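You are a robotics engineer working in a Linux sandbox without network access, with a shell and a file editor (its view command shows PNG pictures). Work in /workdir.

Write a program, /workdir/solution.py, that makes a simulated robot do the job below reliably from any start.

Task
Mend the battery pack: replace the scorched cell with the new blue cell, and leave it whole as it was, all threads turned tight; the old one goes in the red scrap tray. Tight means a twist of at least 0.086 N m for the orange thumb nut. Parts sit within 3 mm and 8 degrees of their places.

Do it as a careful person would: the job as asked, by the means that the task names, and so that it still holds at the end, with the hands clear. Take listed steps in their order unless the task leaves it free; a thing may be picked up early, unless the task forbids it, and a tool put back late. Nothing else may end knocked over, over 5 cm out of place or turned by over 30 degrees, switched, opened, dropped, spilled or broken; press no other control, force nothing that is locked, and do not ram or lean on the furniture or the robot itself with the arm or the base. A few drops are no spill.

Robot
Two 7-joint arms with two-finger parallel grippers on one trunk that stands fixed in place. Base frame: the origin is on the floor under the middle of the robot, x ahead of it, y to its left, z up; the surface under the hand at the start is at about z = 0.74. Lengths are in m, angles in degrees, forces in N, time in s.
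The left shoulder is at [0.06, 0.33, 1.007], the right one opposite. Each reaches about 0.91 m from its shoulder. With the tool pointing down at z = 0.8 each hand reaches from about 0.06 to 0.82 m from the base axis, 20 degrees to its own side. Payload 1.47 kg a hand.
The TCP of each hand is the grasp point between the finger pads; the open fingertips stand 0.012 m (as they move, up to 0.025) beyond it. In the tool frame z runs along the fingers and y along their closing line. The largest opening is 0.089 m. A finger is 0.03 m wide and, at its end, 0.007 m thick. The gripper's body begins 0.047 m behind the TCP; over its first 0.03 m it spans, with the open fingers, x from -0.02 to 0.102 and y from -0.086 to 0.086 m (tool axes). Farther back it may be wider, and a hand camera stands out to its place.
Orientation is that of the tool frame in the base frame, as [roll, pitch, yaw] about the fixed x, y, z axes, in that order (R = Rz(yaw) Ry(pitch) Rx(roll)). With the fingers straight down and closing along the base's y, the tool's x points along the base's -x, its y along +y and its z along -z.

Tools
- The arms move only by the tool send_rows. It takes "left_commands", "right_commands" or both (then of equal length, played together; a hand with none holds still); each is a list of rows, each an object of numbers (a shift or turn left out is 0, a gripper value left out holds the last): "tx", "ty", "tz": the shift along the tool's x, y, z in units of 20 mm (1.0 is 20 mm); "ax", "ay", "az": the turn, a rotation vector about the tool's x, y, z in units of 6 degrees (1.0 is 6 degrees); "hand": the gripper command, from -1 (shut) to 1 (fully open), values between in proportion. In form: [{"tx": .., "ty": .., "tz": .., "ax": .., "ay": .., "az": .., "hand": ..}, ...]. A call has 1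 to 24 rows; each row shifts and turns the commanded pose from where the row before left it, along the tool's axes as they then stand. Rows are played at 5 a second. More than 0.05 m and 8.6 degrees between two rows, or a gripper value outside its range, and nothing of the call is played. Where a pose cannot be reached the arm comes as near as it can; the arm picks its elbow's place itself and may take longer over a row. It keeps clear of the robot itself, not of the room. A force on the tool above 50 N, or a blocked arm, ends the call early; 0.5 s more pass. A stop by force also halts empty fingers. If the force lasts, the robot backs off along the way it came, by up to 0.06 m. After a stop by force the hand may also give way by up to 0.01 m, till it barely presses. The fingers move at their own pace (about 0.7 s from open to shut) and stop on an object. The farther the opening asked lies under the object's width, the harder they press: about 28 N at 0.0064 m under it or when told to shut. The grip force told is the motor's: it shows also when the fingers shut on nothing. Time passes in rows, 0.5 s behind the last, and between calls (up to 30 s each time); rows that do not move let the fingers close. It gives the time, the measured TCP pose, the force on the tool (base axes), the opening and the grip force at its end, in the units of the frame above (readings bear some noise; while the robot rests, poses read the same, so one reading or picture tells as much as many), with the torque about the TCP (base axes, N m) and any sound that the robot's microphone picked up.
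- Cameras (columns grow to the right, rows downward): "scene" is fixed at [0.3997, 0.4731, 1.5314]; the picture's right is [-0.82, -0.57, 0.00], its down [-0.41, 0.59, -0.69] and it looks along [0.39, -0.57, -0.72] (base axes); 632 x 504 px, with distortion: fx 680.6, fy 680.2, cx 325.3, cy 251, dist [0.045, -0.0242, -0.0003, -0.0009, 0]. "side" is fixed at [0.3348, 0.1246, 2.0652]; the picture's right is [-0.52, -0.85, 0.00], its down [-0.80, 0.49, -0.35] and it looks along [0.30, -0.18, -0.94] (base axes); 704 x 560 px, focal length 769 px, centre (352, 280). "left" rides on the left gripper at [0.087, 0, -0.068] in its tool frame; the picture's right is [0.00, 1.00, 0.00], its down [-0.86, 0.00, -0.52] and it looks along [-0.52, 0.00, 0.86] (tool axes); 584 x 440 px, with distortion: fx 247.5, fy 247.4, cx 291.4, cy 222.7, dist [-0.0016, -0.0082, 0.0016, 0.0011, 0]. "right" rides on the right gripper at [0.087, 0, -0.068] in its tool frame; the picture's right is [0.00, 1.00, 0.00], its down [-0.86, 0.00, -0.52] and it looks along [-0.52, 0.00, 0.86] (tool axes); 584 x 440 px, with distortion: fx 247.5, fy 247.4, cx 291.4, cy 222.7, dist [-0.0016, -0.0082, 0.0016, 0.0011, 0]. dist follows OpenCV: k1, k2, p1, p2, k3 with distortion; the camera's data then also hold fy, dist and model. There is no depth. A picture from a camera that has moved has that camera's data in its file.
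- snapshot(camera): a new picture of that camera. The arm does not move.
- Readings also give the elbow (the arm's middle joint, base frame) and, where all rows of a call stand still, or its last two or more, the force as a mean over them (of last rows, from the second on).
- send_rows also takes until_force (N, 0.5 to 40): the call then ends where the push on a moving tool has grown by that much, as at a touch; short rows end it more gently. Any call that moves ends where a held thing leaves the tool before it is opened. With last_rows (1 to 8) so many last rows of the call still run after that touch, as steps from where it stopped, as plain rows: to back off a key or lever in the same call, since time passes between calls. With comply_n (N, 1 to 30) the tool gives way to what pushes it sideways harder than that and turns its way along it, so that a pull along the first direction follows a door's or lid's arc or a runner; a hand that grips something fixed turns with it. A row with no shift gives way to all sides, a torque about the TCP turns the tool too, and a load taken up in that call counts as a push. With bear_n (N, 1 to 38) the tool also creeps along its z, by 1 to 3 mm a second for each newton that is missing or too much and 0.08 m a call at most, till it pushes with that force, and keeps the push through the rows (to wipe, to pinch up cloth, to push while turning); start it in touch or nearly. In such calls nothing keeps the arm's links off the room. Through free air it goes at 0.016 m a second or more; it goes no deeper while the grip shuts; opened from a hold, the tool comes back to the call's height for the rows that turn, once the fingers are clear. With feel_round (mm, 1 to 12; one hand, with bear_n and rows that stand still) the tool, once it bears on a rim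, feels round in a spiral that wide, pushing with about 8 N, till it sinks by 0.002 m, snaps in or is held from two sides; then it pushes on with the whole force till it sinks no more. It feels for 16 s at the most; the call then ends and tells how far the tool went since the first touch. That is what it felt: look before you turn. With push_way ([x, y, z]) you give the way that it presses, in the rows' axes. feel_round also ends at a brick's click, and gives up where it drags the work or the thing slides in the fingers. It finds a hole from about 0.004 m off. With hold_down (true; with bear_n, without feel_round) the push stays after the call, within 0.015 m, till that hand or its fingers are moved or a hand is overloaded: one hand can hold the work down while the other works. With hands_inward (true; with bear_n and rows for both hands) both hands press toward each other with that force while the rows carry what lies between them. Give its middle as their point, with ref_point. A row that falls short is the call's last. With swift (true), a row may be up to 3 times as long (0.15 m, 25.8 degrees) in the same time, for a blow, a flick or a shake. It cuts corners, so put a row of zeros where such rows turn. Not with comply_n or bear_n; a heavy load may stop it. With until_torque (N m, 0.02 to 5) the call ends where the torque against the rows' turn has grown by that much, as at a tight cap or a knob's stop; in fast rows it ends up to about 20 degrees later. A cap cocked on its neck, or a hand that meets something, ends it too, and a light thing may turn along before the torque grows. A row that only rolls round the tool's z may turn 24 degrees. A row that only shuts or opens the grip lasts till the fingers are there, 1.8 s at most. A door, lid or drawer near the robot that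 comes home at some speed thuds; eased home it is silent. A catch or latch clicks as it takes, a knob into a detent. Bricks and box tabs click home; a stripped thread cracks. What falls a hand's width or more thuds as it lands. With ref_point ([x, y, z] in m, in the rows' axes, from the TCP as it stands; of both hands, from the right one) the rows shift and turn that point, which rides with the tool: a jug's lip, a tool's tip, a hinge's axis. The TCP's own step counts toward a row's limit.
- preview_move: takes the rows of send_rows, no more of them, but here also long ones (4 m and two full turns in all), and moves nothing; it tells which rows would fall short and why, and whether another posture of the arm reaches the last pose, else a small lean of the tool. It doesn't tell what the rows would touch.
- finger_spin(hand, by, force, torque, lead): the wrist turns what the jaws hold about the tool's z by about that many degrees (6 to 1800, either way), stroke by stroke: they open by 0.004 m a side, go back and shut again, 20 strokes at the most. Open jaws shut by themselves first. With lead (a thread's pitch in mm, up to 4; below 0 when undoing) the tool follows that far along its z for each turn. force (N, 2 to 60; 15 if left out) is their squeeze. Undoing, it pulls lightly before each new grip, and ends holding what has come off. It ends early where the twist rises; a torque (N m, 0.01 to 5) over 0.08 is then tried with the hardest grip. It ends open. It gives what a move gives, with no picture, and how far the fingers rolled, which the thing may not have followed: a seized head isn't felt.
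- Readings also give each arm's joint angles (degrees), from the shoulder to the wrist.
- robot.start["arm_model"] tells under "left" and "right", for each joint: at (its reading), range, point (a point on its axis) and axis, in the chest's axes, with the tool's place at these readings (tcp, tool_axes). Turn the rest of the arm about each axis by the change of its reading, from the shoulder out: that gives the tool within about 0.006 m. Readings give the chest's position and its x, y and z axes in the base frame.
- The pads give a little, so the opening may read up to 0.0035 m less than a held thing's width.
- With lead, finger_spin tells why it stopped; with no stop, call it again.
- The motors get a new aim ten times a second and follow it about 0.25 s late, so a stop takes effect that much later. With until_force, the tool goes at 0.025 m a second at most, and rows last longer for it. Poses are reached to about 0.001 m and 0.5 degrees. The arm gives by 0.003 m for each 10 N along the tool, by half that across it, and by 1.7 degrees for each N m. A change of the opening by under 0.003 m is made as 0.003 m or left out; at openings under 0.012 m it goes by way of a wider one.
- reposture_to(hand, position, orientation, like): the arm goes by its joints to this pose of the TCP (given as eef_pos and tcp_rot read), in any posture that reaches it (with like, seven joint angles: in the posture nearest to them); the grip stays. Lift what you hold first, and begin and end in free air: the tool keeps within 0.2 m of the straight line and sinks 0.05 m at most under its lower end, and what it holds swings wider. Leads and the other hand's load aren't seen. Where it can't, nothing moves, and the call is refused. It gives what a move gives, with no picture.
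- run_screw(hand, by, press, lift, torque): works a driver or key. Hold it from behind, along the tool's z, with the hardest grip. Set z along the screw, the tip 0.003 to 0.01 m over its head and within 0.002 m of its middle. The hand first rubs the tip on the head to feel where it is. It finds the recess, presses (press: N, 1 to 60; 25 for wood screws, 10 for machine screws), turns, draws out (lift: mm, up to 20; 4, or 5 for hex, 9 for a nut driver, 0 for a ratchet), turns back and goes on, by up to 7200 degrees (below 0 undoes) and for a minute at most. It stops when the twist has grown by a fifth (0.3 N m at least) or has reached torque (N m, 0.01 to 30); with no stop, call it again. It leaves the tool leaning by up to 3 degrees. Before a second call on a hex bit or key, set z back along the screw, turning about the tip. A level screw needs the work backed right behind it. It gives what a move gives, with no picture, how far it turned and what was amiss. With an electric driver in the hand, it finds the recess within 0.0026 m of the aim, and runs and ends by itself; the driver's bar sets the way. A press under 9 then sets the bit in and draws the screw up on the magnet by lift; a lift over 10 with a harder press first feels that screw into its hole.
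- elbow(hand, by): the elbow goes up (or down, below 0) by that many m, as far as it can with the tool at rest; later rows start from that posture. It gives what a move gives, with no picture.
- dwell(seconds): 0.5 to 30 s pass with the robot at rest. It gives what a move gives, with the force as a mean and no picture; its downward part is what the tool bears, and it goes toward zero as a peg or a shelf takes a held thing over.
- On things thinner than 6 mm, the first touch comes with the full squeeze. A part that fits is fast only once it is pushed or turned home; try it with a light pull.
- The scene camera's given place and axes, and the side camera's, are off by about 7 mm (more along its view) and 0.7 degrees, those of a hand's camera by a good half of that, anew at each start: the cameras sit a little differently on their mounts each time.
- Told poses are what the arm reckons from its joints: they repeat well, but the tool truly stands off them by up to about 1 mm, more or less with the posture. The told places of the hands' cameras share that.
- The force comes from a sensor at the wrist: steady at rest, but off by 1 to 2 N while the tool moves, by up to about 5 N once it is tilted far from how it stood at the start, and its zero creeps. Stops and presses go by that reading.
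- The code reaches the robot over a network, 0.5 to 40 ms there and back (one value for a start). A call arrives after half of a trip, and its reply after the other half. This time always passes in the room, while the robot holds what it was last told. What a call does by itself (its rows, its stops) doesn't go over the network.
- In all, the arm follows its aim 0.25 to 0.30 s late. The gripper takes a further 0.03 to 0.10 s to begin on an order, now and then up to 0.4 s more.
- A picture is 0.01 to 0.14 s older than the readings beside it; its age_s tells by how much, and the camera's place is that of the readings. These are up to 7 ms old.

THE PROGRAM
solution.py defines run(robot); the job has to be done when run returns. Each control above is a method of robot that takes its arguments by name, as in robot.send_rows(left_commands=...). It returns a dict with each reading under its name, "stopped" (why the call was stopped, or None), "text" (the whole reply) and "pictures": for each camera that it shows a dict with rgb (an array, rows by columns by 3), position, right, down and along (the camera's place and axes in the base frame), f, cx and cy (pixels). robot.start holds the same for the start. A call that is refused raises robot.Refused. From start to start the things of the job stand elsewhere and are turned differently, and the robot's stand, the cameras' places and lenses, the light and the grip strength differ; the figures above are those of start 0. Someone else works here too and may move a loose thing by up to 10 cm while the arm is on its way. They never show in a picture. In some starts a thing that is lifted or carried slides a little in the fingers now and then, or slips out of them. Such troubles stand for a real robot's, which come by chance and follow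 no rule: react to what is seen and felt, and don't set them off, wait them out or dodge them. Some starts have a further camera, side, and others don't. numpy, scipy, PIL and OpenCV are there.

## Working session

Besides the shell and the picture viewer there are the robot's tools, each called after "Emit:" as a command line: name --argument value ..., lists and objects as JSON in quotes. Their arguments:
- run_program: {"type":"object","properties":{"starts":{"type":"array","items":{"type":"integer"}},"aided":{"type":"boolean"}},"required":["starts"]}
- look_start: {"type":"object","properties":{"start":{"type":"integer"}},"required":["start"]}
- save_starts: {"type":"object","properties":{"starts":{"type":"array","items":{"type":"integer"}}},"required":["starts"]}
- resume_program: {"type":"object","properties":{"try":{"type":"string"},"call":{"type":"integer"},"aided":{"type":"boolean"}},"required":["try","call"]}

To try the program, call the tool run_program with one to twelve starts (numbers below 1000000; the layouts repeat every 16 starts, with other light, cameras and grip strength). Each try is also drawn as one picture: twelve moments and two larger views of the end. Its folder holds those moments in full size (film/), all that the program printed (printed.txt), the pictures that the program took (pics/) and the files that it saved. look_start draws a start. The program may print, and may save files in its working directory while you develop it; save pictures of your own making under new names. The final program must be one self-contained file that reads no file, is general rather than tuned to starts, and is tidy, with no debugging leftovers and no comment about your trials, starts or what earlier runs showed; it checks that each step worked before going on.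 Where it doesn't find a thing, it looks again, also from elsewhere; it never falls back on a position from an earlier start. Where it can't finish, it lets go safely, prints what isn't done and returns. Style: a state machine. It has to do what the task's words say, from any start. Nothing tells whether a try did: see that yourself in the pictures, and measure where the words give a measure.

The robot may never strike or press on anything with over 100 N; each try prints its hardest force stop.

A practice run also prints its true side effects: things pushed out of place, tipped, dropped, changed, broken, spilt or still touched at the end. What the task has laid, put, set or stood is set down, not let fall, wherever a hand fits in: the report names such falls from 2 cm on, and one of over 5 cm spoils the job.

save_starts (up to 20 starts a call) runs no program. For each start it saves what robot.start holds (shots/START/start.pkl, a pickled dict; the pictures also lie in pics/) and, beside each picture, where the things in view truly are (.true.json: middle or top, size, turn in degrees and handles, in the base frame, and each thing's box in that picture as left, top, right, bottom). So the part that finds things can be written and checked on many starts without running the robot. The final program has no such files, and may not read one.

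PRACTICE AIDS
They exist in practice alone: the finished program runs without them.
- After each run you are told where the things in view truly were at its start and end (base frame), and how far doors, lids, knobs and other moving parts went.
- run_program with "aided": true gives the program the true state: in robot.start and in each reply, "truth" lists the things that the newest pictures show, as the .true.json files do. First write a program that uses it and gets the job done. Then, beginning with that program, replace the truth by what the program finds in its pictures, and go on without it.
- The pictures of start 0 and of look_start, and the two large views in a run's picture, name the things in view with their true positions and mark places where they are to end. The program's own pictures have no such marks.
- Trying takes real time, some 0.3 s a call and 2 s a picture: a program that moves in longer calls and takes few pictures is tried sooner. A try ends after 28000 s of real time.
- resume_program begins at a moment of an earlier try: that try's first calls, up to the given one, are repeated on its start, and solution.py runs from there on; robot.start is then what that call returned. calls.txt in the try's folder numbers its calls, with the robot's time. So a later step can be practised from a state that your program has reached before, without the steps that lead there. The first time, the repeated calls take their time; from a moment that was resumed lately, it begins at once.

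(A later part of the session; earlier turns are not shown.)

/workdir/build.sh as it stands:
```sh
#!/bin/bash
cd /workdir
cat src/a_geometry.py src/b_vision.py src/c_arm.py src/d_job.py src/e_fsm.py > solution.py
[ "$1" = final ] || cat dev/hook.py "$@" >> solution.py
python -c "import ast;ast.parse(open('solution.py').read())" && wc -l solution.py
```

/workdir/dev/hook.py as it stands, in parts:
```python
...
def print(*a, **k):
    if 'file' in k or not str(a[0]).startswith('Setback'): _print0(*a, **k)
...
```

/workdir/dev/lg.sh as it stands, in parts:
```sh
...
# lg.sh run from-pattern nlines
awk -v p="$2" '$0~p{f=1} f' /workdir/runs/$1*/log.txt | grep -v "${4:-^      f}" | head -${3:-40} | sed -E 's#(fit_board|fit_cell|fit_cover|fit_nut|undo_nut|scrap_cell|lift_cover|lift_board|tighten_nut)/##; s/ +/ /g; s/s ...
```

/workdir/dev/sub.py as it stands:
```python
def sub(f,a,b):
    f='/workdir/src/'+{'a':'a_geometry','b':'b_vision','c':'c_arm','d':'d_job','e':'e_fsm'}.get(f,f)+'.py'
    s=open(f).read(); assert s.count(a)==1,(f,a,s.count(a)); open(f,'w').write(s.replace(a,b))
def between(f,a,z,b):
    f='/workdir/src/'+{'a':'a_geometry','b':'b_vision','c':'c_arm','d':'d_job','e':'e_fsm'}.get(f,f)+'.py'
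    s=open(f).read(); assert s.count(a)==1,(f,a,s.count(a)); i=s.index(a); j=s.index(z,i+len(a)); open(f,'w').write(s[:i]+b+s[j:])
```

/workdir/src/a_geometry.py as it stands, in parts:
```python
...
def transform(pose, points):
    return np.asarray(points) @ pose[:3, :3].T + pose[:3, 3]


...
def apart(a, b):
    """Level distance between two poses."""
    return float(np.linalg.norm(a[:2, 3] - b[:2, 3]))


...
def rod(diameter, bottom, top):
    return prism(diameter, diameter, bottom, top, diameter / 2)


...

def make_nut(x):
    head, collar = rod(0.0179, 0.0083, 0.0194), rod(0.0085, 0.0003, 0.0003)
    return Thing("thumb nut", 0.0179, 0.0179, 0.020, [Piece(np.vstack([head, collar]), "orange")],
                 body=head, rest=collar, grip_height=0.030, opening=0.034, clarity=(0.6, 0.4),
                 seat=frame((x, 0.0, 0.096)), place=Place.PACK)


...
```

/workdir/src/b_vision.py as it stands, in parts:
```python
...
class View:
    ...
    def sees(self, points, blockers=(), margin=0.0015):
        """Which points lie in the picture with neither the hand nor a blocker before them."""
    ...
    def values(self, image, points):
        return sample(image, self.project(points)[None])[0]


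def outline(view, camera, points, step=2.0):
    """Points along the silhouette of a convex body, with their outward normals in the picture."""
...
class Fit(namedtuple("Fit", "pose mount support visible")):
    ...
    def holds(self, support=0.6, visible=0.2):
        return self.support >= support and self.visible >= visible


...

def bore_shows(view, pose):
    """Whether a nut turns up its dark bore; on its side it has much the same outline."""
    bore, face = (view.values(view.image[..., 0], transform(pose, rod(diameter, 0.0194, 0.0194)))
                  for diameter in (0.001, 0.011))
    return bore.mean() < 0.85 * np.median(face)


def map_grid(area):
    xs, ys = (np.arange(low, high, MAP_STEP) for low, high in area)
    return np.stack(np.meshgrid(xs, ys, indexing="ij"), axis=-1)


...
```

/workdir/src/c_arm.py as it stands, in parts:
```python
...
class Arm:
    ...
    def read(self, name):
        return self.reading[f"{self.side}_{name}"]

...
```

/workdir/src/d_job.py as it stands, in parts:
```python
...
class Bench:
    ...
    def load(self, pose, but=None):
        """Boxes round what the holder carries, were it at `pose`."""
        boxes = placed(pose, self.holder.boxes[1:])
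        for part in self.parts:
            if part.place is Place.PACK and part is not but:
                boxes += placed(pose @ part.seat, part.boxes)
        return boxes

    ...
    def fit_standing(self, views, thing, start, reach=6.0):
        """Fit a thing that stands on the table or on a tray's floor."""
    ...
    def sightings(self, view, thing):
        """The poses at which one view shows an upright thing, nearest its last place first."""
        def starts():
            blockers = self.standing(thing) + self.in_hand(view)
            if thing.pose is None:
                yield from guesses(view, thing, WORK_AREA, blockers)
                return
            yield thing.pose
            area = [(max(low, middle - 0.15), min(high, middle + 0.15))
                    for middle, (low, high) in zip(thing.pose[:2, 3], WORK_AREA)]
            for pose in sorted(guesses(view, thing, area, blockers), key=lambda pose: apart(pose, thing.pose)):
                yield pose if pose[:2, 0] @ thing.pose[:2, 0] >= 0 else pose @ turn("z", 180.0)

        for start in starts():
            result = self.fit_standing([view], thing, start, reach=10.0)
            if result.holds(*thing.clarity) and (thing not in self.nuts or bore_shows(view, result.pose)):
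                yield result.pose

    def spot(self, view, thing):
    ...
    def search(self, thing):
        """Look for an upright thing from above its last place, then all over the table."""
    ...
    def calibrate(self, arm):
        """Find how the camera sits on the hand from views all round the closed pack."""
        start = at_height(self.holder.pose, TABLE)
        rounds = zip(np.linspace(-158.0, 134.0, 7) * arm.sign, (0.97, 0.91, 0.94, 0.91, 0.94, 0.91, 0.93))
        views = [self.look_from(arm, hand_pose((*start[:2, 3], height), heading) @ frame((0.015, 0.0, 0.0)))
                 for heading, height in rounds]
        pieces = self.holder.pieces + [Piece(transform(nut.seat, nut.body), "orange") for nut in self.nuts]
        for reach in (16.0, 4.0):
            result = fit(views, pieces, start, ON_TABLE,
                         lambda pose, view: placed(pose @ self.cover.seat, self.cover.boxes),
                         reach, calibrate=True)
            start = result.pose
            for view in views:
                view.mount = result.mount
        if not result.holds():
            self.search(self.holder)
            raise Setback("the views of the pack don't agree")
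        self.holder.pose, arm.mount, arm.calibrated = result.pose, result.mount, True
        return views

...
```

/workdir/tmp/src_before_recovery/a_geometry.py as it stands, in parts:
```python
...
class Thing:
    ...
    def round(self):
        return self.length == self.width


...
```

```bash
cd /workdir && grep -n "fit_cover/refit/install/close_in\|fit cell holder" runs/036_start53/log.txt | awk -F: '$1>560' | head -24 | sed -E 's/ q=.*//; s/fit_cover.refit.install.//' | cut -c1-170; echo; n=$(grep -n "^#7[01][0-9] " runs/036_start57/log.txt | head -1 | cut -d: -f1); grep "^#\(6[89][0-9]\|7[0-3][0-9]\) " runs/036_start57/log.txt | sed -E 's/ q=.*//; s/\{.*\}//; s/stopped in row/stop/; s/\(.* hand\).*//; s/err \[[^]]*\]//' | cut -c1-170
```

```text
572:#378 t587 l close_in/travel/rise_to/move n6 [0.4801, 0.2241, 0.9495] [180.0, -0.4, -155.1] err [-0.7  0.2  0.6] F[-0.2, 0.0, -1.0] Mz0.0 w0.0387 g27.9  
573:#379 t590 l close_in/travel/move n12 [0.5189, -0.0067, 0.9478] [-179.8, 0.1, -74.6] err [ 0.24 -0.09 -0.57] F[-0.5, 0.3, -1.0] Mz0.01 w0.0387 g28.0  
574:#380 SNAP 71 close_in/look
576:   fit cell holder 1 sup 1.00 vis 0.24 [652.8  30.7 740. ] yaw -74.6 TRUE-ERR [-2.19  0.74  0.49] yaw 0.4 tilt 0
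577:   fit cell holder 1 sup 1.00 vis 0.24 [652.6  30.7 740. ] yaw -74.6 TRUE-ERR [-2.35  0.69  0.49] yaw 0.4 tilt 0
578:#381 t593 l close_in/search/spot_in/look_from/travel/move n12 [0.654, 0.0308, 0.9997] [179.8, 0.1, -159.6] err [ 0.31  0.44 -0.3 ] F[-0.2, 0.2, -0.9] Mz0.01 w0.0387 g
579:#382 SNAP 72 close_in/search/spot_in/look_from/look
581:   fit cell holder 1 sup 0.00 vis 0.00 [653.7  30.4 740. ] yaw -74.7 TRUE-ERR [-1.31  0.35  0.5 ] yaw 0.3 tilt 0
582:#383 t596 l close_in/search/spot_in/look_from/travel/move n13 [0.6543, 0.0309, 0.9994] [179.9, 0.0, -70.2] err [ 0.61  0.54 -0.6 ] F[-0.1, 0.2, -1.0] Mz0.0 w0.0387 g2
583:#384 SNAP 73 close_in/search/spot_in/look_from/look
585:   fit cell holder 1 sup 1.00 vis 0.13 [653.5  30.4 740. ] yaw -74.7 TRUE-ERR [-1.53  0.34  0.5 ] yaw 0.3 tilt 0
586:#385 t602 l close_in/search/spot_in/look_from/travel/move n23 [0.6543, 0.0309, 0.9995] [179.9, 0.1, 100.0] err [ 0.61  0.54 -0.5 ] F[-0.1, 0.2, -1.0] Mz0.01 w0.0387 g
587:#386 SNAP 74 close_in/search/spot_in/look_from/look
589:   fit cell holder 1 sup 1.00 vis 0.10 [654.   29.8 740. ] yaw -74.7 TRUE-ERR [-0.96 -0.19  0.5 ] yaw 0.3 tilt 0
590:   fit cell holder 1 sup 0.00 vis 0.40 [675.7 178.4 740. ] yaw 0.0 TRUE-ERR [ 20.69 148.36   0.5 ] yaw 75.0 tilt 0
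591:   fit cell holder 1 sup 0.00 vis 0.21 [549.7 178.4 740. ] yaw 0.0 TRUE-ERR [-105.31  148.36    0.5 ] yaw 75.0 tilt 0
592:   fit cell holder 1 sup 0.10 vis 0.41 [780.6 180.  740. ] yaw -6.1 TRUE-ERR [125.64 149.96   0.5 ] yaw 68.9 tilt 0
593:#387 t607 l close_in/search/spot_in/look_from/travel/move n24 [0.4689, 0.1392, 1.0282] [179.8, -0.1, -88.8] err [ 68.9 -40.8 -11.8] F[-0.7, 0.2, -1.1] Mz0.01 w0.0387 
594:#388 t610 l close_in/search/spot_in/look_from/travel/move n10 [0.4002, 0.1792, 1.0394] [-180.0, -0.4, -159.8]  F[-0.1, 0.1, -0.8] Mz0.01 w0.0387 g27.6  
595:#389 SNAP 75 close_in/search/spot_in/look_from/look
597:   fit cell holder 1 sup 1.00 vis 0.45 [654.5  31.5 740. ] yaw -74.9 TRUE-ERR [-0.52  1.5   0.5 ] yaw 0.1 tilt 0
598:#390 t613 l close_in/travel/move n12 [0.5197, -0.0049, 0.9486] [-179.8, -0.2, -75.1] err [0.39 0.06 0.23] F[-0.2, 0.3, -1.0] Mz0.01 w0.0387 g27.3  
599:#391 SNAP 76 close_in/look
601:   fit cell holder 1 sup 1.00 vis 0.24 [653.3  30.6 740. ] yaw -74.6 TRUE-ERR [-1.72  0.56  0.52] yaw 0.4 tilt 0

#680 t1126 r fit_nut/install/move n2 [0.5918, -0.0003, 0.8865] [179.7, 0.1, 149.9]  F[0.7, 0.7, -0.2] Mz0.03 w0.0171 g28.0  
#681 t1128 r fit_nut/install/lower/feel n9 [0.5918, -0.0005, 0.8703] [179.8, 0.0, 149.9]  F[0.8, 0.7, 0.4] Mz0.05 w0.0171 g27.7  stop 9 
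#682 t1130 r fit_nut/stroke/regrip/fingers n1 [0.5917, -0.0005, 0.8703] [179.8, 0.0, 149.9]  F[0.4, 0.6, -0.1] Mz0.04 w0.0345 g0.1  
#683 t1130 r fit_nut/stroke/regrip/move n2 [0.5928, -0.0015, 0.8693] [179.8, 0.0, 149.9]  F[0.7, 0.6, -0.1] Mz0.04 w0.0345 g0.1  
#684 t1132 r fit_nut/stroke/regrip/twist_after n3 [0.5927, -0.0015, 0.8694] [179.8, 0.0, 149.9]  F[0.7, 0.6, -0.2] Mz0.04 w0.0345 g0.2  
#685 t1133 r fit_nut/stroke/regrip/grip/fingers n1 [0.5924, -0.0008, 0.869] [-179.9, 0.1, 149.9]  F[2.0, 0.8, 0.0] Mz0.04 w0.0171 g28.2  
#686 t1136 r fit_nut/stroke/roll n11 [0.5926, 0.0004, 0.8685] [-179.9, 0.2, -90.4]  F[0.1, 2.9, -0.1] Mz0.03 w0.0171 g28.1  
#687 t1137 r fit_nut/stroke/regrip/fingers n1 [0.5923, -0.0014, 0.8696] [-179.9, 0.2, -89.9]  F[0.5, 0.6, -0.2] Mz0.04 w0.0345 g0.1  
#688 t1140 r fit_nut/stroke/regrip/roll n11 [0.5926, -0.0007, 0.8691] [180.0, 0.1, 150.0]  F[0.6, 0.6, -0.5] Mz0.04 w0.0345 g0.0  
#689 t1140 r fit_nut/stroke/regrip/move n2 [0.5926, -0.0009, 0.8704] [180.0, 0.1, 150.0]  F[0.7, 0.5, -0.1] Mz0.04 w0.0345 g0.0  
#690 t1142 r fit_nut/stroke/regrip/twist_after n3 [0.5925, -0.001, 0.8701] [180.0, 0.1, 150.0]  F[0.6, 0.5, -0.3] Mz0.03 w0.0345 g0.1  
#691 t1143 r fit_nut/stroke/regrip/grip/fingers n1 [0.592, -0.0001, 0.87] [179.8, 0.0, 150.0]  F[0.1, 2.3, -0.1] Mz0.04 w0.0177 g27.8  
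#692 t1146 r fit_nut/stroke/roll n11 [0.592, -0.0007, 0.8694] [180.0, 0.2, -90.2]  F[0.0, 1.8, -0.1] Mz0.04 w0.0177 g28.1  
#693 t1146 r fit_nut/stroke/regrip/fingers n1 [0.5922, -0.001, 0.8701] [180.0, 0.2, -90.3]  F[0.5, 0.5, -0.1] Mz0.03 w0.0345 g0.1  
#694 t1149 r fit_nut/stroke/regrip/roll n11 [0.5915, -0.0013, 0.8698] [-179.8, 0.0, 150.4]  F[0.5, 0.4, -0.2] Mz0.03 w0.0345 g0.0  
#695 t1150 r fit_nut/stroke/regrip/move n2 [0.5925, -0.0006, 0.8692] [-179.8, 0.0, 150.0]  F[0.6, 0.6, 0.1] Mz0.03 w0.0345 g0.1  
#696 t1151 r fit_nut/stroke/regrip/twist_after n3 [0.5924, -0.0006, 0.8693] [-179.8, 0.0, 150.0]  F[0.6, 0.6, 0.0] Mz0.03 w0.0345 g0.1  
#697 t1152 r fit_nut/stroke/regrip/grip/fingers n1 [0.5924, -0.0008, 0.8693] [179.8, 0.0, 150.0]  F[0.9, 0.8, 0.1] Mz0.03 w0.0177 g27.6  
#698 t1156 r fit_nut/stroke/roll n11 [0.5925, -0.0003, 0.869] [180.0, 0.1, -90.1]  F[0.8, 0.4, -1.7] Mz0.02 w0.0177 g27.9  
#699 t1158 r fit_nut/stroke/regrip/fingers n1 [0.5927, -0.0006, 0.8698] [180.0, 0.1, -90.1]  F[0.7, 0.4, -0.2] Mz0.03 w0.0345 g0.1  
#700 t1160 r fit_nut/stroke/regrip/roll n11 [0.5926, 0.0001, 0.8695] [179.8, 0.1, 150.2]  F[0.7, 0.6, -0.2] Mz0.03 w0.0345 g0.1  
#701 t1161 r fit_nut/stroke/regrip/move n2 [0.5921, -0.0014, 0.8692] [179.8, 0.1, 149.9]  F[0.7, 0.5, -0.1] Mz0.03 w0.0345 g0.0  
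#702 t1163 r fit_nut/stroke/regrip/twist_after n3 [0.5921, -0.0014, 0.8691] [179.8, 0.1, 149.9]  F[0.7, 0.5, -0.1] Mz0.03 w0.0345 g0.0  
#703 t1164 r fit_nut/stroke/regrip/grip/fingers n1 [0.5923, -0.0006, 0.8693] [-180.0, 0.0, 150.0]  F[1.6, 3.7, -0.1] Mz0.03 w0.0171 g27.6  
#704 t1166 r fit_nut/stroke/roll n11 [0.5922, -0.0008, 0.8688] [179.7, 0.2, -90.2]  F[0.0, 2.7, -0.1] Mz0.02 w0.0171 g28.2  
#705 t1168 r fit_nut/stroke/regrip/fingers n1 [0.5924, -0.0016, 0.8699] [179.7, 0.2, -90.1]  F[0.7, 0.5, 0.0] Mz0.03 w0.0345 g0.0  
#706 t1170 r fit_nut/stroke/regrip/roll n11 [0.5924, -0.0016, 0.8695] [-179.9, -0.1, 150.3]  F[0.5, 0.7, -0.1] Mz0.03 w0.0345 g0.1  
#707 t1171 r fit_nut/stroke/regrip/move n2 [0.5918, -0.0009, 0.8692] [-179.8, -0.1, 149.6]  F[0.6, 0.6, -0.1] Mz0.02 w0.0345 g0.0  
#708 t1172 r fit_nut/stroke/regrip/twist_after n3 [0.5918, -0.0009, 0.8692] [-179.8, -0.2, 149.6]  F[0.7, 0.6, -0.2] Mz0.02 w0.0345 g0.0  
#709 t1174 r fit_nut/stroke/regrip/grip/fingers n1 [0.5918, -0.0004, 0.8692] [-179.9, -0.2, 149.6]  F[1.7, 2.0, 0.0] Mz0.01 w0.0177 g27.9  
#710 t1177 r fit_nut/stroke/roll n11 [0.5921, -0.0006, 0.8688] [-179.8, 0.0, -90.5]  F[0.7, 0.6, -1.2] Mz0.04 w0.0177 g28.1  
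#711 t1179 r fit_nut/stroke/regrip/fingers n1 [0.5921, -0.0006, 0.8688] [-179.9, 0.0, -90.5]  F[0.7, 0.7, -0.1] Mz0.04 w0.0345 g0.0  
#712 t1182 r fit_nut/stroke/regrip/roll n11 [0.5923, -0.0012, 0.8694] [-180.0, 0.1, 150.1]  F[0.6, 0.3, -0.2] Mz0.02 w0.0345 g0.0  
#713 t1183 r fit_nut/stroke/regrip/move n2 [0.5917, 0.0002, 0.8695] [-180.0, 0.1, 150.0]  F[0.6, 0.5, 0.0] Mz0.02 w0.0345 g0.1  
#714 t1184 r fit_nut/stroke/regrip/twist_after n3 [0.5917, 0.0001, 0.8695] [-180.0, 0.1, 150.0]  F[0.6, 0.5, -0.1] Mz0.02 w0.0345 g0.1  
#715 t1185 r fit_nut/stroke/regrip/grip/fingers n1 [0.5917, -0.0009, 0.8694] [-179.9, 0.1, 150.0]  F[-1.4, -2.6, 1.2] Mz0.05 w0.0177 g27.8  
#716 t1188 r fit_nut/stroke/roll n11 [0.592, 0.0009, 0.8695] [180.0, 0.4, -90.2]  F[1.9, 3.7, -0.4] Mz0.05 w0.0171 g28.2  
#717 t1188 r fit_nut/stroke/regrip/fingers n1 [0.5923, -0.0004, 0.8696] [179.8, 0.0, -90.3]  F[0.6, 0.4, -0.3] Mz0.04 w0.0336 g0.2  
#718 t1191 r fit_nut/stroke/regrip/roll n11 [0.5919, -0.0, 0.8696] [180.0, -0.3, 150.7]  F[0.5, 0.7, -0.1] Mz0.03 w0.0336 g0.1  
#719 t1192 r fit_nut/stroke/regrip/move n2 [0.5921, -0.001, 0.8693] [180.0, 0.2, 149.4]  F[0.8, 0.5, -0.2] Mz0.04 w0.0336 g0.2  
#720 t1193 r fit_nut/stroke/regrip/twist_after n3 [0.5921, -0.001, 0.8693] [-180.0, 0.2, 149.5]  F[0.6, 0.5, -0.2] Mz0.04 w0.0336 g0.1  
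#721 t1194 r fit_nut/stroke/regrip/grip/fingers n1 [0.5916, -0.0024, 0.8693] [-179.9, 0.1, 149.4]  F[-1.4, -1.8, 0.4] Mz0.04 w0.0171 g27.8  
#722 t1197 r fit_nut/stroke/roll n11 [0.5916, -0.0018, 0.8688] [-179.9, 0.0, -90.8]  F[-1.6, -0.8, -0.1] Mz0.02 w0.0171 g27.6  
#723 t1198 r fit_nut/stroke/regrip/fingers n1 [0.5921, -0.0009, 0.8688] [-179.9, 0.0, -90.3]  F[0.4, 0.7, -0.4] Mz0.03 w0.0336 g0.0  
#724 t1201 r fit_nut/stroke/regrip/roll n11 [0.5918, -0.0009, 0.8693] [180.0, 0.4, 150.2]  F[0.3, 0.8, -0.3] Mz0.02 w0.0336 g0.0  
#725 t1202 r fit_nut/stroke/regrip/move n2 [0.5925, -0.0015, 0.8692] [180.0, -0.1, 149.6]  F[0.6, 0.5, -0.2] Mz0.03 w0.0336 g0.0  
#726 t1203 r fit_nut/stroke/regrip/twist_after n3 [0.5924, -0.0015, 0.8693] [180.0, -0.1, 149.6]  F[0.7, 0.5, -0.2] Mz0.03 w0.0336 g0.1  
#727 t1204 r fit_nut/stroke/regrip/grip/fingers n1 [0.5926, -0.0011, 0.8694] [180.0, -0.1, 149.6]  F[0.5, 0.6, -0.2] Mz0.04 w0.0177 g27.7  
#728 t1207 r fit_nut/stroke/roll n11 [0.592, 0.0014, 0.8688] [-179.9, 0.4, -90.4]  F[2.2, 3.6, -0.2] Mz0.05 w0.0177 g27.7  
#729 t1208 r fit_nut/leave_nut/fingers n1 [0.5928, -0.0014, 0.8698] [179.9, -0.1, -90.5]  F[0.7, 0.5, -0.3] Mz0.03 w0.0336 g0.1  
#730 t1210 r fit_nut/leave_nut/move n4 [0.5932, -0.0016, 0.8997] [179.9, -0.1, -90.5]  F[0.6, 0.6, -0.2] Mz0.04 w0.0336 g0.0  
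#731 SNAP 135 fit_nut/leave_nut/view_pack/look
#732 t1211 r fit_nut/leave_nut/view_pack/travel/lift_elbow n0 [0.593, -0.0015, 0.8994] [179.9, -0.1, -90.5]  F[0.6, 0.5, -0.2] Mz0.02 w0.0336 g0.0  
#733 t1213 r fit_nut/leave_nut/view_pack/travel/move n6 [0.506, -0.0534, 0.9197] [-179.9, 0.2, -100.1]  F[0.6, 0.5, -0.1] Mz0.04 w0.0336 g0.0  
#734 SNAP 136 fit_nut/leave_nut/view_pack/look
#735 SNAP 137 fit_nut/leave_nut/view_pack/look
#736 t1214 r fit_nut/leave_nut/view_pack/travel/move n4 [0.495, -0.0265, 0.9205] [180.0, 0.2, -116.6]  F[0.5, 0.5, -0.2] Mz0.04 w0.0336 g0.0  
#737 SNAP 138 fit_nut/leave_nut/view_pack/look
#738 t1215 r tighten_nut/reach_for/fingers n1 [0.495, -0.0266, 0.9206] [180.0, 0.2, -116.5]  F[0.6, 0.5, -0.2] Mz0.04 w0.0336 g0.1  
#739 t1221 r tighten_nut/reach_for/close_in/travel/move n24 [0.495, -0.026, 0.92] [-180.0, 0.4, 63.6]  F[0.6, 0.5, -0.2] Mz0.04 w0.0336 g0.0  
```

```bash
cd /workdir && cat > dev/tn.py <<'E'
# degrees turned in the tightening of each nut until the twist passes 0.04; and the holder's largest yaw change between snaps
import sys,glob,re,pickle,numpy as np
for r in sorted(sum([glob.glob('/workdir/runs/%s*'%p) for p in sys.argv[1:]],[])):
    out=[];cur=None
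    for l in open(r+'/log.txt'):
        if 'tighten_nut/reach_for/descend/feel' in l: cur=[0,None,0]; out.append(cur)
        m=re.search(r'careful_stroke/(regrip/)?twist_after n3 \[.*?\] \[(.*?)\].*Mz(\S+)',l)
        if m and cur is not None:
            yaw=float(m[2].split(',')[2]); mz=float(m[3])
            if m[1]: idle=mz
            else:
                cur[0]+=(last-yaw+180)%360-180
                if cur[1] is None and mz-idle>0.045: cur[1]=round(cur[0])
                cur[2]=max(cur[2],round(mz-idle,2))
            last=yaw
    try:
        Y=[(n,y) for n,t,L in pickle.load(open(r+'/truth.pkl','rb')) for name,c,y,tilt in L if name=='cell holder']
        d=[(abs(b[1]-a[1]),b[0]) for a,b in zip(Y,Y[1:])]; big=max(d)
    except Exception: big=None
    print(r.split('/')[-1],[(c[1],round(c[0]),c[2]) for c in out],big)
E
python dev/tn.py 034 035 036; grep -h "fit cell holder 1 sup \(1.00\|0.9\)" runs/03[456]*/log.txt | awk '{print $8}' | sort -n | uniq -c | head -24 | tr '\n' ' '
```

```text
034_start32 [(260, 305, 0.13), (270, 312, 0.15), (10, 16, 0.23), (10, 28, 0.14)] (1.0, 670)
034_start33 [(260, 302, 0.14), (270, 312, 0.12)] (1.0, 729)
034_start34 [(270, 285, 0.14), (260, 281, 0.15)] (1.0, 564)
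034_start35 [(269, 278, 0.12), (270, 300, 0.12)] (2.0, 425)
034_start36 [(260, 272, 0.12), (260, 323, 0.13)] (1.0, 632)
034_start37 [(260, 293, 0.13), (240, 300, 0.13)] (1.0, 566)
034_start38 [(259, 295, 0.12), (260, 281, 0.16)] (4.0, 342)
034_start39 [(260, 275, 0.14), (450, 505, 0.13)] (1.0, 648)
034_start40 [(260, 287, 0.13), (260, 299, 0.13)] (1.0, 655)
034_start41 [(260, 290, 0.14), (270, 288, 0.13)] (1.0, 614)
034_start42 [(280, 295, 0.13), (270, 303, 0.14)] (5.0, 504)
034_start43 [(250, 292, 0.12), (290, 338, 0.14)] (1.0, 640)
035_start44 [(262, 304, 0.15), (260, 281, 0.17)] (1.0, 1446)
035_start45 [(250, 283, 0.13), (260, 299, 0.15)] (1.0, 872)
035_start46 [(280, 328, 0.13), (260, 287, 0.12)] (1.0, 197)
035_start47 [] (1.0, 115)
035_start48 [] (0.0, 524)
035_start51 [(260, 323, 0.11), (270, 344, 0.13)] (2.0, 998)
036_start52 [(250, 286, 0.12), (270, 321, 0.2)] (1.0, 632)
036_start53 [(270, 306, 0.12), (260, 317, 0.16)] (2.0, 641)
036_start54 [(250, 283, 0.14), (270, 285, 0.12)] (1.0, 633)
036_start55 [(260, 311, 0.12), (260, 290, 0.12)] (1.0, 197)
036_start56 [(260, 286, 0.12), (280, 298, 0.12)] (0.0, 637)
036_start57 [(290, 362, 0.16), (270, 303, 0.13)] (17.0, 731)
036_start58 [(270, 291, 0.12), (250, 300, 0.13)] (1.0, 622)
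036_start59 [(271, 333, 0.13), (260, 308, 0.15)] (1.0, 435)
036_start60 [(260, 287, 0.14), (263, 329, 0.15)] (1.0, 631)
036_start61 [(250, 289, 0.17), (270, 297, 0.11)] (1.0, 440)
036_start62 [(270, 312, 0.14), (260, 287, 0.14)] (3.0, 603)
036_start63 [] (0.0, 330)
      2 0.10       1 0.12       2 0.13       3 0.15       1 0.16       1 0.18      10 0.24       4 0.25       1 0.26       1 0.29       1 0.32       1 0.33       1 0.34       1 0.39       1 0.40       4 0.44      24 0.45      40 0.46       2 0.47       2 0.48       1 0.49       2 0.50       3 0.51       6 0.52 
```

```bash
cd /workdir && sed -n '1,3p;676,690p' runs/036_start57/calls.txt | cut -c1-260; grep -B3 -A22 "^#670 " runs/036_start57/log.txt | sed -E 's/ q=.*//' | cut -c1-200
```

```text
1 2.3 s reposture_to
2 3.7 s reposture_to
3 5.9 s send_rows
676 1121.6 s snapshot
677 1124.2 s send_rows
678 1125.2 s send_rows
679 1125.2 s snapshot
680 1126.3 s send_rows
681 1128.5 s send_rows
682 1129.5 s send_rows
683 1130.5 s send_rows
684 1131.6 s send_rows
685 1132.8 s send_rows
686 1135.8 s send_rows
687 1136.7 s send_rows
688 1139.5 s send_rows
689 1140.5 s send_rows
690 1141.6 s send_rows
#668 t1112 r fit_nut/install/take_to/take/reach_for/close_in/travel/move n5 [0.4315, -0.1602, 0.7991] [179.8, 0.0, 123.2] err [-0.14 -0.06 -0.29] F[0.5, 0.7, -0.1] Mz0.03 w0.0336 g0.0  
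#669 SNAP 132 fit_nut/install/take_to/take/reach_for/close_in/look
   fit thumb nut 2 sup 0.91 vis 1.00 [ 431.9 -160.3  740. ] yaw 171.4 TRUE-ERR [-0.1  -0.32 -0.02] yaw 0.0 tilt 0
#670 t1113 r fit_nut/install/take_to/take/reach_for/descend/move n2 [0.4316, -0.16, 0.7914] [-179.8, 0.2, 126.4] err [-0.3   0.32  0.02] F[0.7, 0.6, -0.1] Mz0.04 w0.0336 g0.0  
#671 t1115 r fit_nut/install/take_to/take/reach_for/descend/feel n7 [0.4319, -0.1597, 0.7701] [179.7, 0.0, 126.4] err [0.   0.62 0.12] F[0.6, 0.6, -0.2] Mz0.04 w0.0336 g0.0 {'until_force': 4.0} 
#672 t1116 r fit_nut/install/take_to/take/grip/fingers n1 [0.4319, -0.1597, 0.7701] [179.7, 0.0, 126.4]  F[0.8, 0.5, -0.1] Mz0.04 w0.0171 g28.4  
#673 t1118 r fit_nut/install/take_to/take/lift/feel n7 [0.4321, -0.1599, 0.7899] [179.7, 0.0, 126.4] err [ 0.2 -0.2 -0.2] F[0.7, 0.4, -0.2] Mz0.02 w0.0171 g28.1 {'until_force': 6.0} 
#674 t1120 r fit_nut/install/close_in/travel/rise_to/move n6 [0.4327, -0.1607, 0.9037] [180.0, -0.2, 126.3] err [ 0.6  -0.8  -0.14] F[0.6, 0.4, -0.2] Mz0.03 w0.0171 g28.2  
#675 t1122 r fit_nut/install/close_in/travel/move n7 [0.5067, -0.0536, 0.9201] [180.0, -0.1, 79.6] err [-0.34  0.22  0.1 ] F[0.6, 0.5, -0.3] Mz0.03 w0.0171 g27.4  
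#676 SNAP 133 fit_nut/install/close_in/look
   HELD thumb nut true-believed (tool axes) [ 0.12  0.39 -1.02] tilt 0 yaw 0.0
   fit cell holder 1 sup 1.00 vis 0.56 [580.  -66.7 740. ] yaw -100.2 TRUE-ERR [-0.98  0.29  0.5 ] yaw -0.2 tilt 0
      f sup 0.91 vis 0.49 [-0.    0.05 -0.06] [ 0. -0. -0.] 
   grasp thumb nut change [-0.    0.05 -0.06] [ 0. -0. -0.] now [-0.5  -0.02 30.06] TRUE-ERR [-0.35 -0.06 -0.96] yaw 0.0 tilt 0
#677 t1124 r fit_nut/install/close_in/travel/move n10 [0.5918, -0.0006, 0.9037] [179.8, 0.1, 149.9] err [ 0.37  0.05 -0.09] F[0.6, 0.7, -0.5] Mz0.04 w0.0171 g27.7  
#678 t1125 r fit_nut/install/close_in/travel/move n2 [0.5919, -0.0003, 0.8864] [179.7, 0.1, 150.4] err [ 0.47  0.35 -0.36] F[0.6, 0.7, -0.3] Mz0.04 w0.0171 g27.9  
#679 SNAP 134 fit_nut/install/close_in/look
   HELD thumb nut true-believed (tool axes) [ 0.1  -0.69 -0.67] tilt 1 yaw 0.0
   fit cell holder 2 sup 1.00 vis 0.57 [580.2 -66.7 740. ] yaw -100.3 TRUE-ERR [-0.82  0.28  0.49] yaw -0.3 tilt 0
      f sup 0.80 vis 0.49 [-0.    0.04 -0.02] [-0.  0. -0.] 
   grasp thumb nut change [-0.    0.04 -0.02] [-0.  0. -0.] now [-0.5   0.02 30.05] TRUE-ERR [ 0.45  0.59 -0.64] yaw 0.0 tilt 1
#680 t1126 r fit_nut/install/move n2 [0.5918, -0.0003, 0.8865] [179.7, 0.1, 149.9] err [ 0.16  0.4  -0.24] F[0.7, 0.7, -0.2] Mz0.03 w0.0171 g28.0  
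#681 t1128 r fit_nut/install/lower/feel n9 [0.5918, -0.0005, 0.8703] [179.8, 0.0, 149.9] err [0.16 0.2  5.56] F[0.8, 0.7, 0.4] Mz0.05 w0.0171 g27.7 {'until_force': 3.0} stopped in row 9 (right hand): 
#682 t1130 r fit_nut/stroke/regrip/fingers n1 [0.5917, -0.0005, 0.8703] [179.8, 0.0, 149.9]  F[0.4, 0.6, -0.1] Mz0.04 w0.0345 g0.1  
#683 t1130 r fit_nut/stroke/regrip/move n2 [0.5928, -0.0015, 0.8693] [179.8, 0.0, 149.9] err [ 0.64 -0.7  -0.19] F[0.7, 0.6, -0.1] Mz0.04 w0.0345 g0.1  
#684 t1132 r fit_nut/stroke/regrip/twist_after n3 [0.5927, -0.0015, 0.8694] [179.8, 0.0, 149.9]  F[0.7, 0.6, -0.2] Mz0.04 w0.0345 g0.2  
```

```bash
cd /workdir && cat > solution.py <<'E'
def run(robot):
    r=robot.snapshot(camera='right')
    for t in r['truth']:
        if 'holder' in t['name'] or 'nut' in t['name']: print(t['name'],t['centre'],t['yaw'],t['tilt'])
E
```

```text
(no output)
```

Emit:
resume_program --try "036_start57" --call 705 --aided true

```text
start 57: the program ran to its end; ended at 1168 s after 1 calls; force stops 0; side effects: none; picture: runs/037_start57/film.png
truly, at the start (base frame, m): cell holder middle [0.581, -0.067, 0.795], turned -100.0 degrees; blue cell middle [0.622, 0.064, 0.776], turned -71.0 degrees; pack cover middle [0.581, -0.067, 0.796], turned -100.0 degrees; orange thumb nut middle [0.592, -0.001, 0.846], turned -100.0 degrees; orange thumb nut middle [0.569, -0.133, 0.846], turned -100.0 degrees; red scrap tray top [0.694, -0.251, 0.744], turned -85.0 degrees; pack parts tray middle [0.654, 0.16, 0.748], turned -90.0 degrees; red scrap tray middle [0.694, -0.251, 0.752], turned -85.0 degrees
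truly, at the end (base frame, m): cell holder middle [0.58, -0.067, 0.795], turned -101.0 degrees; blue cell middle [0.576, -0.089, 0.788], turned -10.0 degrees; pack cover middle [0.58, -0.066, 0.796], turned -100.0 degrees; orange thumb nut middle [0.592, -0.001, 0.849], turned -168.0 degrees; orange thumb nut middle [0.568, -0.133, 0.846], turned 55.0 degrees; scorched cell middle [0.693, -0.25, 0.776], turned -30.0 degrees; red scrap tray top [0.694, -0.251, 0.744], turned -85.0 degrees; pack parts tray middle [0.654, 0.16, 0.748], turned -90.0 degrees; red scrap tray middle [0.694, -0.251, 0.752], turned -85.0 degrees; battery pack leaflet middle [0.929, -0.127, 0.873], turned -88.0 degrees; yellow patch lead middle [0.37, 0.608, 0.742]; yellow plug middle [0.476, 0.584, 0.746], turned -90.0 degrees
cell holder [0.58, -0.067, 0.795] -101.0 0
orange thumb nut [0.592, -0.001, 0.849] -168.0 0
orange thumb nut [0.568, -0.133, 0.846] 55.0 0
```

Emit:
resume_program --try "036_start57" --call 717 --aided true

```text
start 57: the program ran to its end; ended at 1189 s after 1 calls; force stops 0; side effects: none; picture: runs/038_start57/film.png
truly, at the start (base frame, m): cell holder middle [0.581, -0.067, 0.795], turned -100.0 degrees; blue cell middle [0.622, 0.064, 0.776], turned -71.0 degrees; pack cover middle [0.581, -0.067, 0.796], turned -100.0 degrees; orange thumb nut middle [0.592, -0.001, 0.846], turned -100.0 degrees; orange thumb nut middle [0.569, -0.133, 0.846], turned -100.0 degrees; red scrap tray top [0.694, -0.251, 0.744], turned -85.0 degrees; pack parts tray middle [0.654, 0.16, 0.748], turned -90.0 degrees; red scrap tray middle [0.694, -0.251, 0.752], turned -85.0 degrees
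truly, at the end (base frame, m): cell holder middle [0.569, -0.068, 0.795], turned -111.0 degrees; pack cover middle [0.568, -0.068, 0.796], turned -110.0 degrees; orange thumb nut middle [0.592, -0.006, 0.848], turned 75.0 degrees; orange thumb nut middle [0.545, -0.131, 0.846], turned 45.0 degrees; scorched cell middle [0.693, -0.25, 0.776], turned -30.0 degrees; red scrap tray top [0.694, -0.251, 0.744], turned -85.0 degrees; pack parts tray middle [0.654, 0.16, 0.748], turned -90.0 degrees; red scrap tray middle [0.694, -0.251, 0.752], turned -85.0 degrees; battery pack leaflet middle [0.929, -0.127, 0.873], turned -88.0 degrees; yellow patch lead middle [0.37, 0.608, 0.742]; yellow plug middle [0.476, 0.584, 0.746], turned -90.0 degrees
cell holder [0.569, -0.068, 0.795] -111.0 0
orange thumb nut [0.592, -0.006, 0.848] 75.0 0
orange thumb nut [0.545, -0.131, 0.846] 45.0 0
```

Emit:
resume_program --try "036_start57" --call 723 --aided true

```text
start 57: the program ran to its end; ended at 1198 s after 1 calls; force stops 0; side effects: none; picture: runs/039_start57/film.png
truly, at the start (base frame, m): cell holder middle [0.581, -0.067, 0.795], turned -100.0 degrees; blue cell middle [0.622, 0.064, 0.776], turned -71.0 degrees; pack cover middle [0.581, -0.067, 0.796], turned -100.0 degrees; orange thumb nut middle [0.592, -0.001, 0.846], turned -100.0 degrees; orange thumb nut middle [0.569, -0.133, 0.846], turned -100.0 degrees; red scrap tray top [0.694, -0.251, 0.744], turned -85.0 degrees; pack parts tray middle [0.654, 0.16, 0.748], turned -90.0 degrees; red scrap tray middle [0.694, -0.251, 0.752], turned -85.0 degrees
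truly, at the end (base frame, m): cell holder middle [0.563, -0.061, 0.795], turned -115.0 degrees; pack cover middle [0.563, -0.06, 0.796], turned -115.0 degrees; orange thumb nut middle [0.591, 0.0, 0.847], turned -167.0 degrees; orange thumb nut middle [0.535, -0.122, 0.846], turned 40.0 degrees; scorched cell middle [0.693, -0.25, 0.776], turned -30.0 degrees; red scrap tray top [0.694, -0.251, 0.744], turned -85.0 degrees; pack parts tray middle [0.654, 0.16, 0.748], turned -90.0 degrees; red scrap tray middle [0.694, -0.251, 0.752], turned -85.0 degrees; battery pack leaflet middle [0.929, -0.127, 0.873], turned -88.0 degrees; yellow patch lead middle [0.37, 0.608, 0.742]; yellow plug middle [0.476, 0.584, 0.746], turned -90.0 degrees
cell holder [0.563, -0.061, 0.795] -115.0 0
orange thumb nut [0.591, 0.0, 0.847] -167.0 0
orange thumb nut [0.535, -0.122, 0.846] 40.0 0
```

```bash
cd /workdir && cat > solution.py <<'E'
def run(robot):
    def go(rows):
        r=robot.send_rows(left_commands=rows); print(r['left_eef_pos'],r['left_tcp_rot'],r['left_contact_force'],r['left_moment'],r['left_gripper_width'],r['stopped'])
    robot.reposture_to(hand='left',position=[0.629,0.133,0.95],orientation=[180,0,-102])
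    go([{'hand':1}]); go([{'tz':0.62}]*10+[{'tz':0}]); go([{'hand':-1}])
    go([{'tz':-0.1}]*2+[{'tz':0}])
    go([{'az':0.5,'ty':0.25}]*15+[{'tz':0}]); go([{'tz':0.1}]*2+[{'tz':0}]); go([{'hand':1}]); go([{'tz':-0.62}]*10)
E
```

```text
(no output)
```

Emit:
resume_program --try "036_start52" --call 648 --aided true

```text
start 52: the program ran to its end; ended at 953 s after 9 calls; force stops 0; side effects: none; picture: runs/040_start52/film.png
truly, at the start (base frame, m): cell holder middle [0.631, 0.134, 0.795], turned -102.0 degrees; blue cell middle [0.484, 0.253, 0.772], turned -30.0 degrees; pack cover middle [0.631, 0.134, 0.796], turned -102.0 degrees; orange thumb nut middle [0.646, 0.2, 0.846], turned -102.0 degrees; orange thumb nut middle [0.617, 0.069, 0.846], turned -102.0 degrees; red scrap tray top [0.615, -0.041, 0.744], turned -86.0 degrees; red scrap tray middle [0.615, -0.041, 0.752], turned -86.0 degrees; orange workshop t-shirt middle [0.609, -0.388, 0.776], its own corners (two of the hem, then the upper outer ends) [[0.614, -0.308, 0.742], [0.632, -0.384, 0.741], [0.511, -0.405, 0.741], [0.682, -0.328, 0.743]], the middle of its top edge [0.557, -0.479, 0.742], 17% lying open
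truly, at the end (base frame, m): cell holder middle [0.567, 0.174, 0.795], turned -147.0 degrees; blue cell middle [0.548, 0.161, 0.788], turned 109.0 degrees; pack cover middle [0.568, 0.174, 0.796], turned -147.0 degrees; orange thumb nut middle [0.623, 0.21, 0.846], turned -151.0 degrees; orange thumb nut middle [0.511, 0.137, 0.846], turned 139.0 degrees; scorched cell middle [0.615, -0.041, 0.776], turned -150.0 degrees; red scrap tray top [0.615, -0.041, 0.744], turned -86.0 degrees; pack parts tray middle [0.598, 0.366, 0.748], turned -101.0 degrees; red scrap tray middle [0.615, -0.041, 0.752], turned -86.0 degrees; battery pack leaflet middle [0.86, 0.136, 0.873], turned -92.0 degrees; orange workshop t-shirt middle [0.609, -0.388, 0.776], its own corners (two of the hem, then the upper outer ends) [[0.614, -0.308, 0.742], [0.632, -0.384, 0.741], [0.511, -0.405, 0.741], [0.682, -0.328, 0.743]], the middle of its top edge [0.557, -0.479, 0.742], 17% lying open
[0.6291, 0.1333, 0.9498] [180.0, 0.0, -102.2] [0.1, -0.4, 0.1] [0.05, 0.01, -0.01] 0.0883 None
[0.629, 0.133, 0.8259] [179.9, 0.0, -102.2] [-0.1, -0.3, -0.3] [0.04, -0.02, -0.01] 0.0883 None
[0.6292, 0.1329, 0.8258] [180.0, 0.0, -102.2] [0.9, -0.3, -0.4] [-0.11, -0.05, -0.1] 0.0387 None
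[0.6284, 0.1334, 0.8258] [179.7, 0.0, -102.2] [-0.1, -0.5, -8.2] [0.06, -0.04, -0.01] 0.0387 None
[0.5674, 0.1724, 0.8302] [179.8, 0.0, -146.8] [-0.5, -1.4, -7.9] [-0.01, -0.01, -0.03] 0.0387 None
[0.5678, 0.1726, 0.8258] [179.8, 0.0, -146.8] [0.0, -0.6, -7.2] [-0.02, 0.0, 0.0] 0.0387 None
[0.5677, 0.1724, 0.8259] [-179.9, 0.2, -146.8] [0.0, -0.6, -0.4] [0.08, -0.01, -0.01] 0.0888 None
[0.5674, 0.1731, 0.9493] [-179.9, 0.2, -146.8] [-0.1, -0.3, -0.2] [0.03, -0.03, -0.02] 0.0888 None
```

```bash
cd /workdir && python - <<'E'
exec(open('dev/sub.py').read())
sub('d','''        for start in starts():
            result = self.fit_standing([view], thing, start, reach=10.0)
            if result.holds(*thing.clarity) and (thing not in self.nuts or bore_shows(view, result.pose)):
                yield result.pose
''','''        support, visible = thing.clarity
        for start in starts():
            result = self.fit_standing([view], thing, start, reach=10.0)
            expected = thing.pose is not None and apart(result.pose, thing.pose) < 0.005
            if (result.holds(support, 0.6 * visible if expected else visible)
                    and self.details_show(view, thing, result.pose)):
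                yield result.pose

    def details_show(self, view, thing, pose):
        """Whether the details show that tell a thing from a likeness with much the same outline."""
        if thing in self.nuts:      # upright, it turns up its dark bore
            bore, face = (view.values(view.image[..., 0], transform(pose, ring)) for ring in (NUT_BORE, NUT_FACE))
            return bore.mean() < 0.85 * np.median(face)
        if thing is self.holder and thing.pose is None:     # on a picture of the pack, no nuts stand out
            faces = [transform(pose @ nut.seat, NUT_FACE) for nut in self.nuts]
            shares = [view.values(view.masks["orange"], face).mean() for face in faces if view.sees(face).all()]
            return min(shares, default=0.0) > 0.5
        return True
''')
between('b','def bore_shows','def map_grid','')
sub('a','''def make_nut(x):''','''NUT_BORE, NUT_FACE = rod(0.001, 0.0194, 0.0194), rod(0.011, 0.0194, 0.0194)


def make_nut(x):''')
sub('d','''        if not result.holds():
            self.search(self.holder)
''','''        if not result.holds():
            self.holder.pose = None
            self.search(self.holder)
''')
E
./build.sh; sed -n 1,40p dev/tv.py; sed -n 1,25p dev/ft.py
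```

```text
2086 solution.py
import sys,pickle,glob,time
exec(open('/workdir/src/a_geometry.py').read()+open('/workdir/src/b_vision.py').read())
np.set_printoptions(precision=2, suppress=True, linewidth=170)
def nominal(p,tool):
    U,_,V=np.linalg.svd(np.array([p['right'],p['down'],p['along']]).T); return inverse(tool)@frame(p['position'],U@V)
NOM=frame((0.087,0,-0.068),np.array([[0,1,0],[-0.856,0,-0.517],[-0.517,0,0.856]]).T/1.0)
def load(f,mount=None,camaxes=False):
    D=pickle.load(open(f,'rb')); h,p=list(D['pictures'].items())[0]; S=D['state']
    tool=frame(S[h+'_eef_pos'],Rotation.from_euler('xyz',S[h+'_tcp_rot'],degrees=True).as_matrix())
    if camaxes: tool[:3,:3]=(tool@nominal(p,tool))[:3,:3]@NOM[:3,:3].T
    v=View(p,tool,S[h+'_gripper_width'],NOM if mount is None else mount); v.truth=D.get('truth',[]); v.h=h; v.tag=D['tag']; v.S=S; v.raw=p['rgb']
    return v
def true_pose(v,name,k=0):
    t=[t for t in v.truth if name in t['name'] and 'centre' in t]
    if len(t)<=k: return None
    t=t[k]; return frame((*t['centre'][:2],t['foot_top_z'][0]))@turn('z',t['yaw'])
H=make_holder(); N=[make_nut(x) for x in (-STUD_X,STUD_X)]; C=make_cover()
PACK=H.pieces+[Piece(transform(n.seat,n.body),'orange') for n in N]
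def pack_block(T,view=None): return placed(T,[block(0.156,0.039,0.016,0.096)])
def calib(start,h,camaxes=False,sel=None):
    V=[load(f,camaxes=camaxes) for f in sorted(glob.glob(f'/workdir/runs/014_start{start}/snap*_{h}*.pkl')) if 'cal' in f or 'mid' in f or 'survey' in f]
    T0=true_pose(V[1],'holder')
    if sel: V=[V[i] for i in sel]
    F=fit(V,PACK,T0,ON_TABLE,pack_block,reach=14,calibrate=True)
    for v in V: v.mount=F.mount
    F=fit(V,PACK,F.pose,ON_TABLE,pack_block,reach=4,calibrate=True)
    for v in V: v.mount=F.mount
    return V,F,T0
if __name__=='__main__':
  for ca in (False,True):
    E=[]
    for s in (0,4,5,8,10,12):
        for h in 'lr':
            t=time.time(); V,F,T0=calib(s,h,ca); t=time.time()-t
            S=[fit([v],H.pieces,F.pose,ON_TABLE,pack_block,reach=4) for v in V[1:]]
            e=np.array([np.r_[(f.pose-F.pose)[:2,3]*1e3,yaw_of(f.pose)-yaw_of(F.pose)] for f in S]); E.append(e)
            print(s,h,(F.mount-NOM)[:3,3]*1e3,(F.pose-T0)[:2,3]*1e3,'%.2f sup %.2f vis %.2f t %.1f'%(yaw_of(F.pose)-yaw_of(T0),F.support,F.visible,t),'single max',abs(e).max(0),np.array([f.support for f in S]),np.array([f.visible for f in S]))
    print('rms',np.sqrt((np.vstack(E)**2).mean(0)))
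# offline finder test: python dev/ft.py <run prefix> [max groups] ; replays every group of four look_round views
import sys,re,types
exec(open('/workdir/dev/sv.py').read()); exec(open('/workdir/src/c_arm.py').read()); exec(open('/workdir/src/d_job.py').read())
def bench_of(v):
    b=Bench.__new__(Bench); b.arms=[]; b.holder,b.scrap=make_holder(),make_scrap_tray(); b.cover,b.board=make_cover(),make_board()
    b.nuts=[make_nut(-STUD_X),make_nut(STUD_X)]; b.new_cell,b.old_cell=make_new_cell(),make_old_cell(); b.cells=[b.old_cell,b.new_cell]; b.parts=[b.cover,b.board,*b.nuts,b.old_cell,b.new_cell]
    for t,(n,pl,pose,seat) in zip([b.holder,b.scrap]+b.parts,v.D['things']): t.place,t.pose,t.seat=Place[pl],pose,seat
    if b.old_cell.seat is not None: del b.holder.boxes[1+int(np.argmin(np.abs(np.array(SOCKETS_X)-b.old_cell.seat[0,3])))]
    b.grid=map_grid(WORK_AREA); b.bare=b.mat_evidence(v)>0.5; b.bare=cv2.morphologyEx(b.bare.astype(np.uint8),cv2.MORPH_CLOSE,np.ones((15,15),np.uint8))>0; b.chart_room(b.bare)
    return b
def tr(V,part,pose):
    key={'new cell':'blue cell'}.get(part.name,part.name); mid=transform(pose,(0,0,part.height/2))
    c=[t for v in V for t in v.truth if key in t['name'] and 'foot_top_z' in t]
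    if not c: return 'no truth'
    t=min(c,key=lambda t:np.linalg.norm(np.array(t['centre'])-mid))
    return 'err %s tilt %.0f/%s'%(np.round((mid-t['centre'])*1e3,1),tilt_of(pose),t['tilt'])
def groups(prefix):
    for d in sorted(glob.glob(f'/workdir/runs/{prefix}*')):
        L=[(int(m.group(1)),m.group(2)) for m in re.finditer(r'SNAP (\d+) (\S+)',open(d+'/log.txt').read())]; i=0
        while i+3<len(L):
            if 'look_round' in L[i][1] and all(L[i+k][1]==L[i][1] for k in range(4)): yield d.split('/')[-1],L[i][0],'rough' in L[i][1]; i+=4
            else: i+=1
def replay(run,i,rough):
    V=[snap(run,i+k) for k in range(4)]; b=bench_of(V[0]); part=[p for p in b.parts if p.place is Place.LOST][0]; F=Finder(b); t0=time.time()
    if rough:
```

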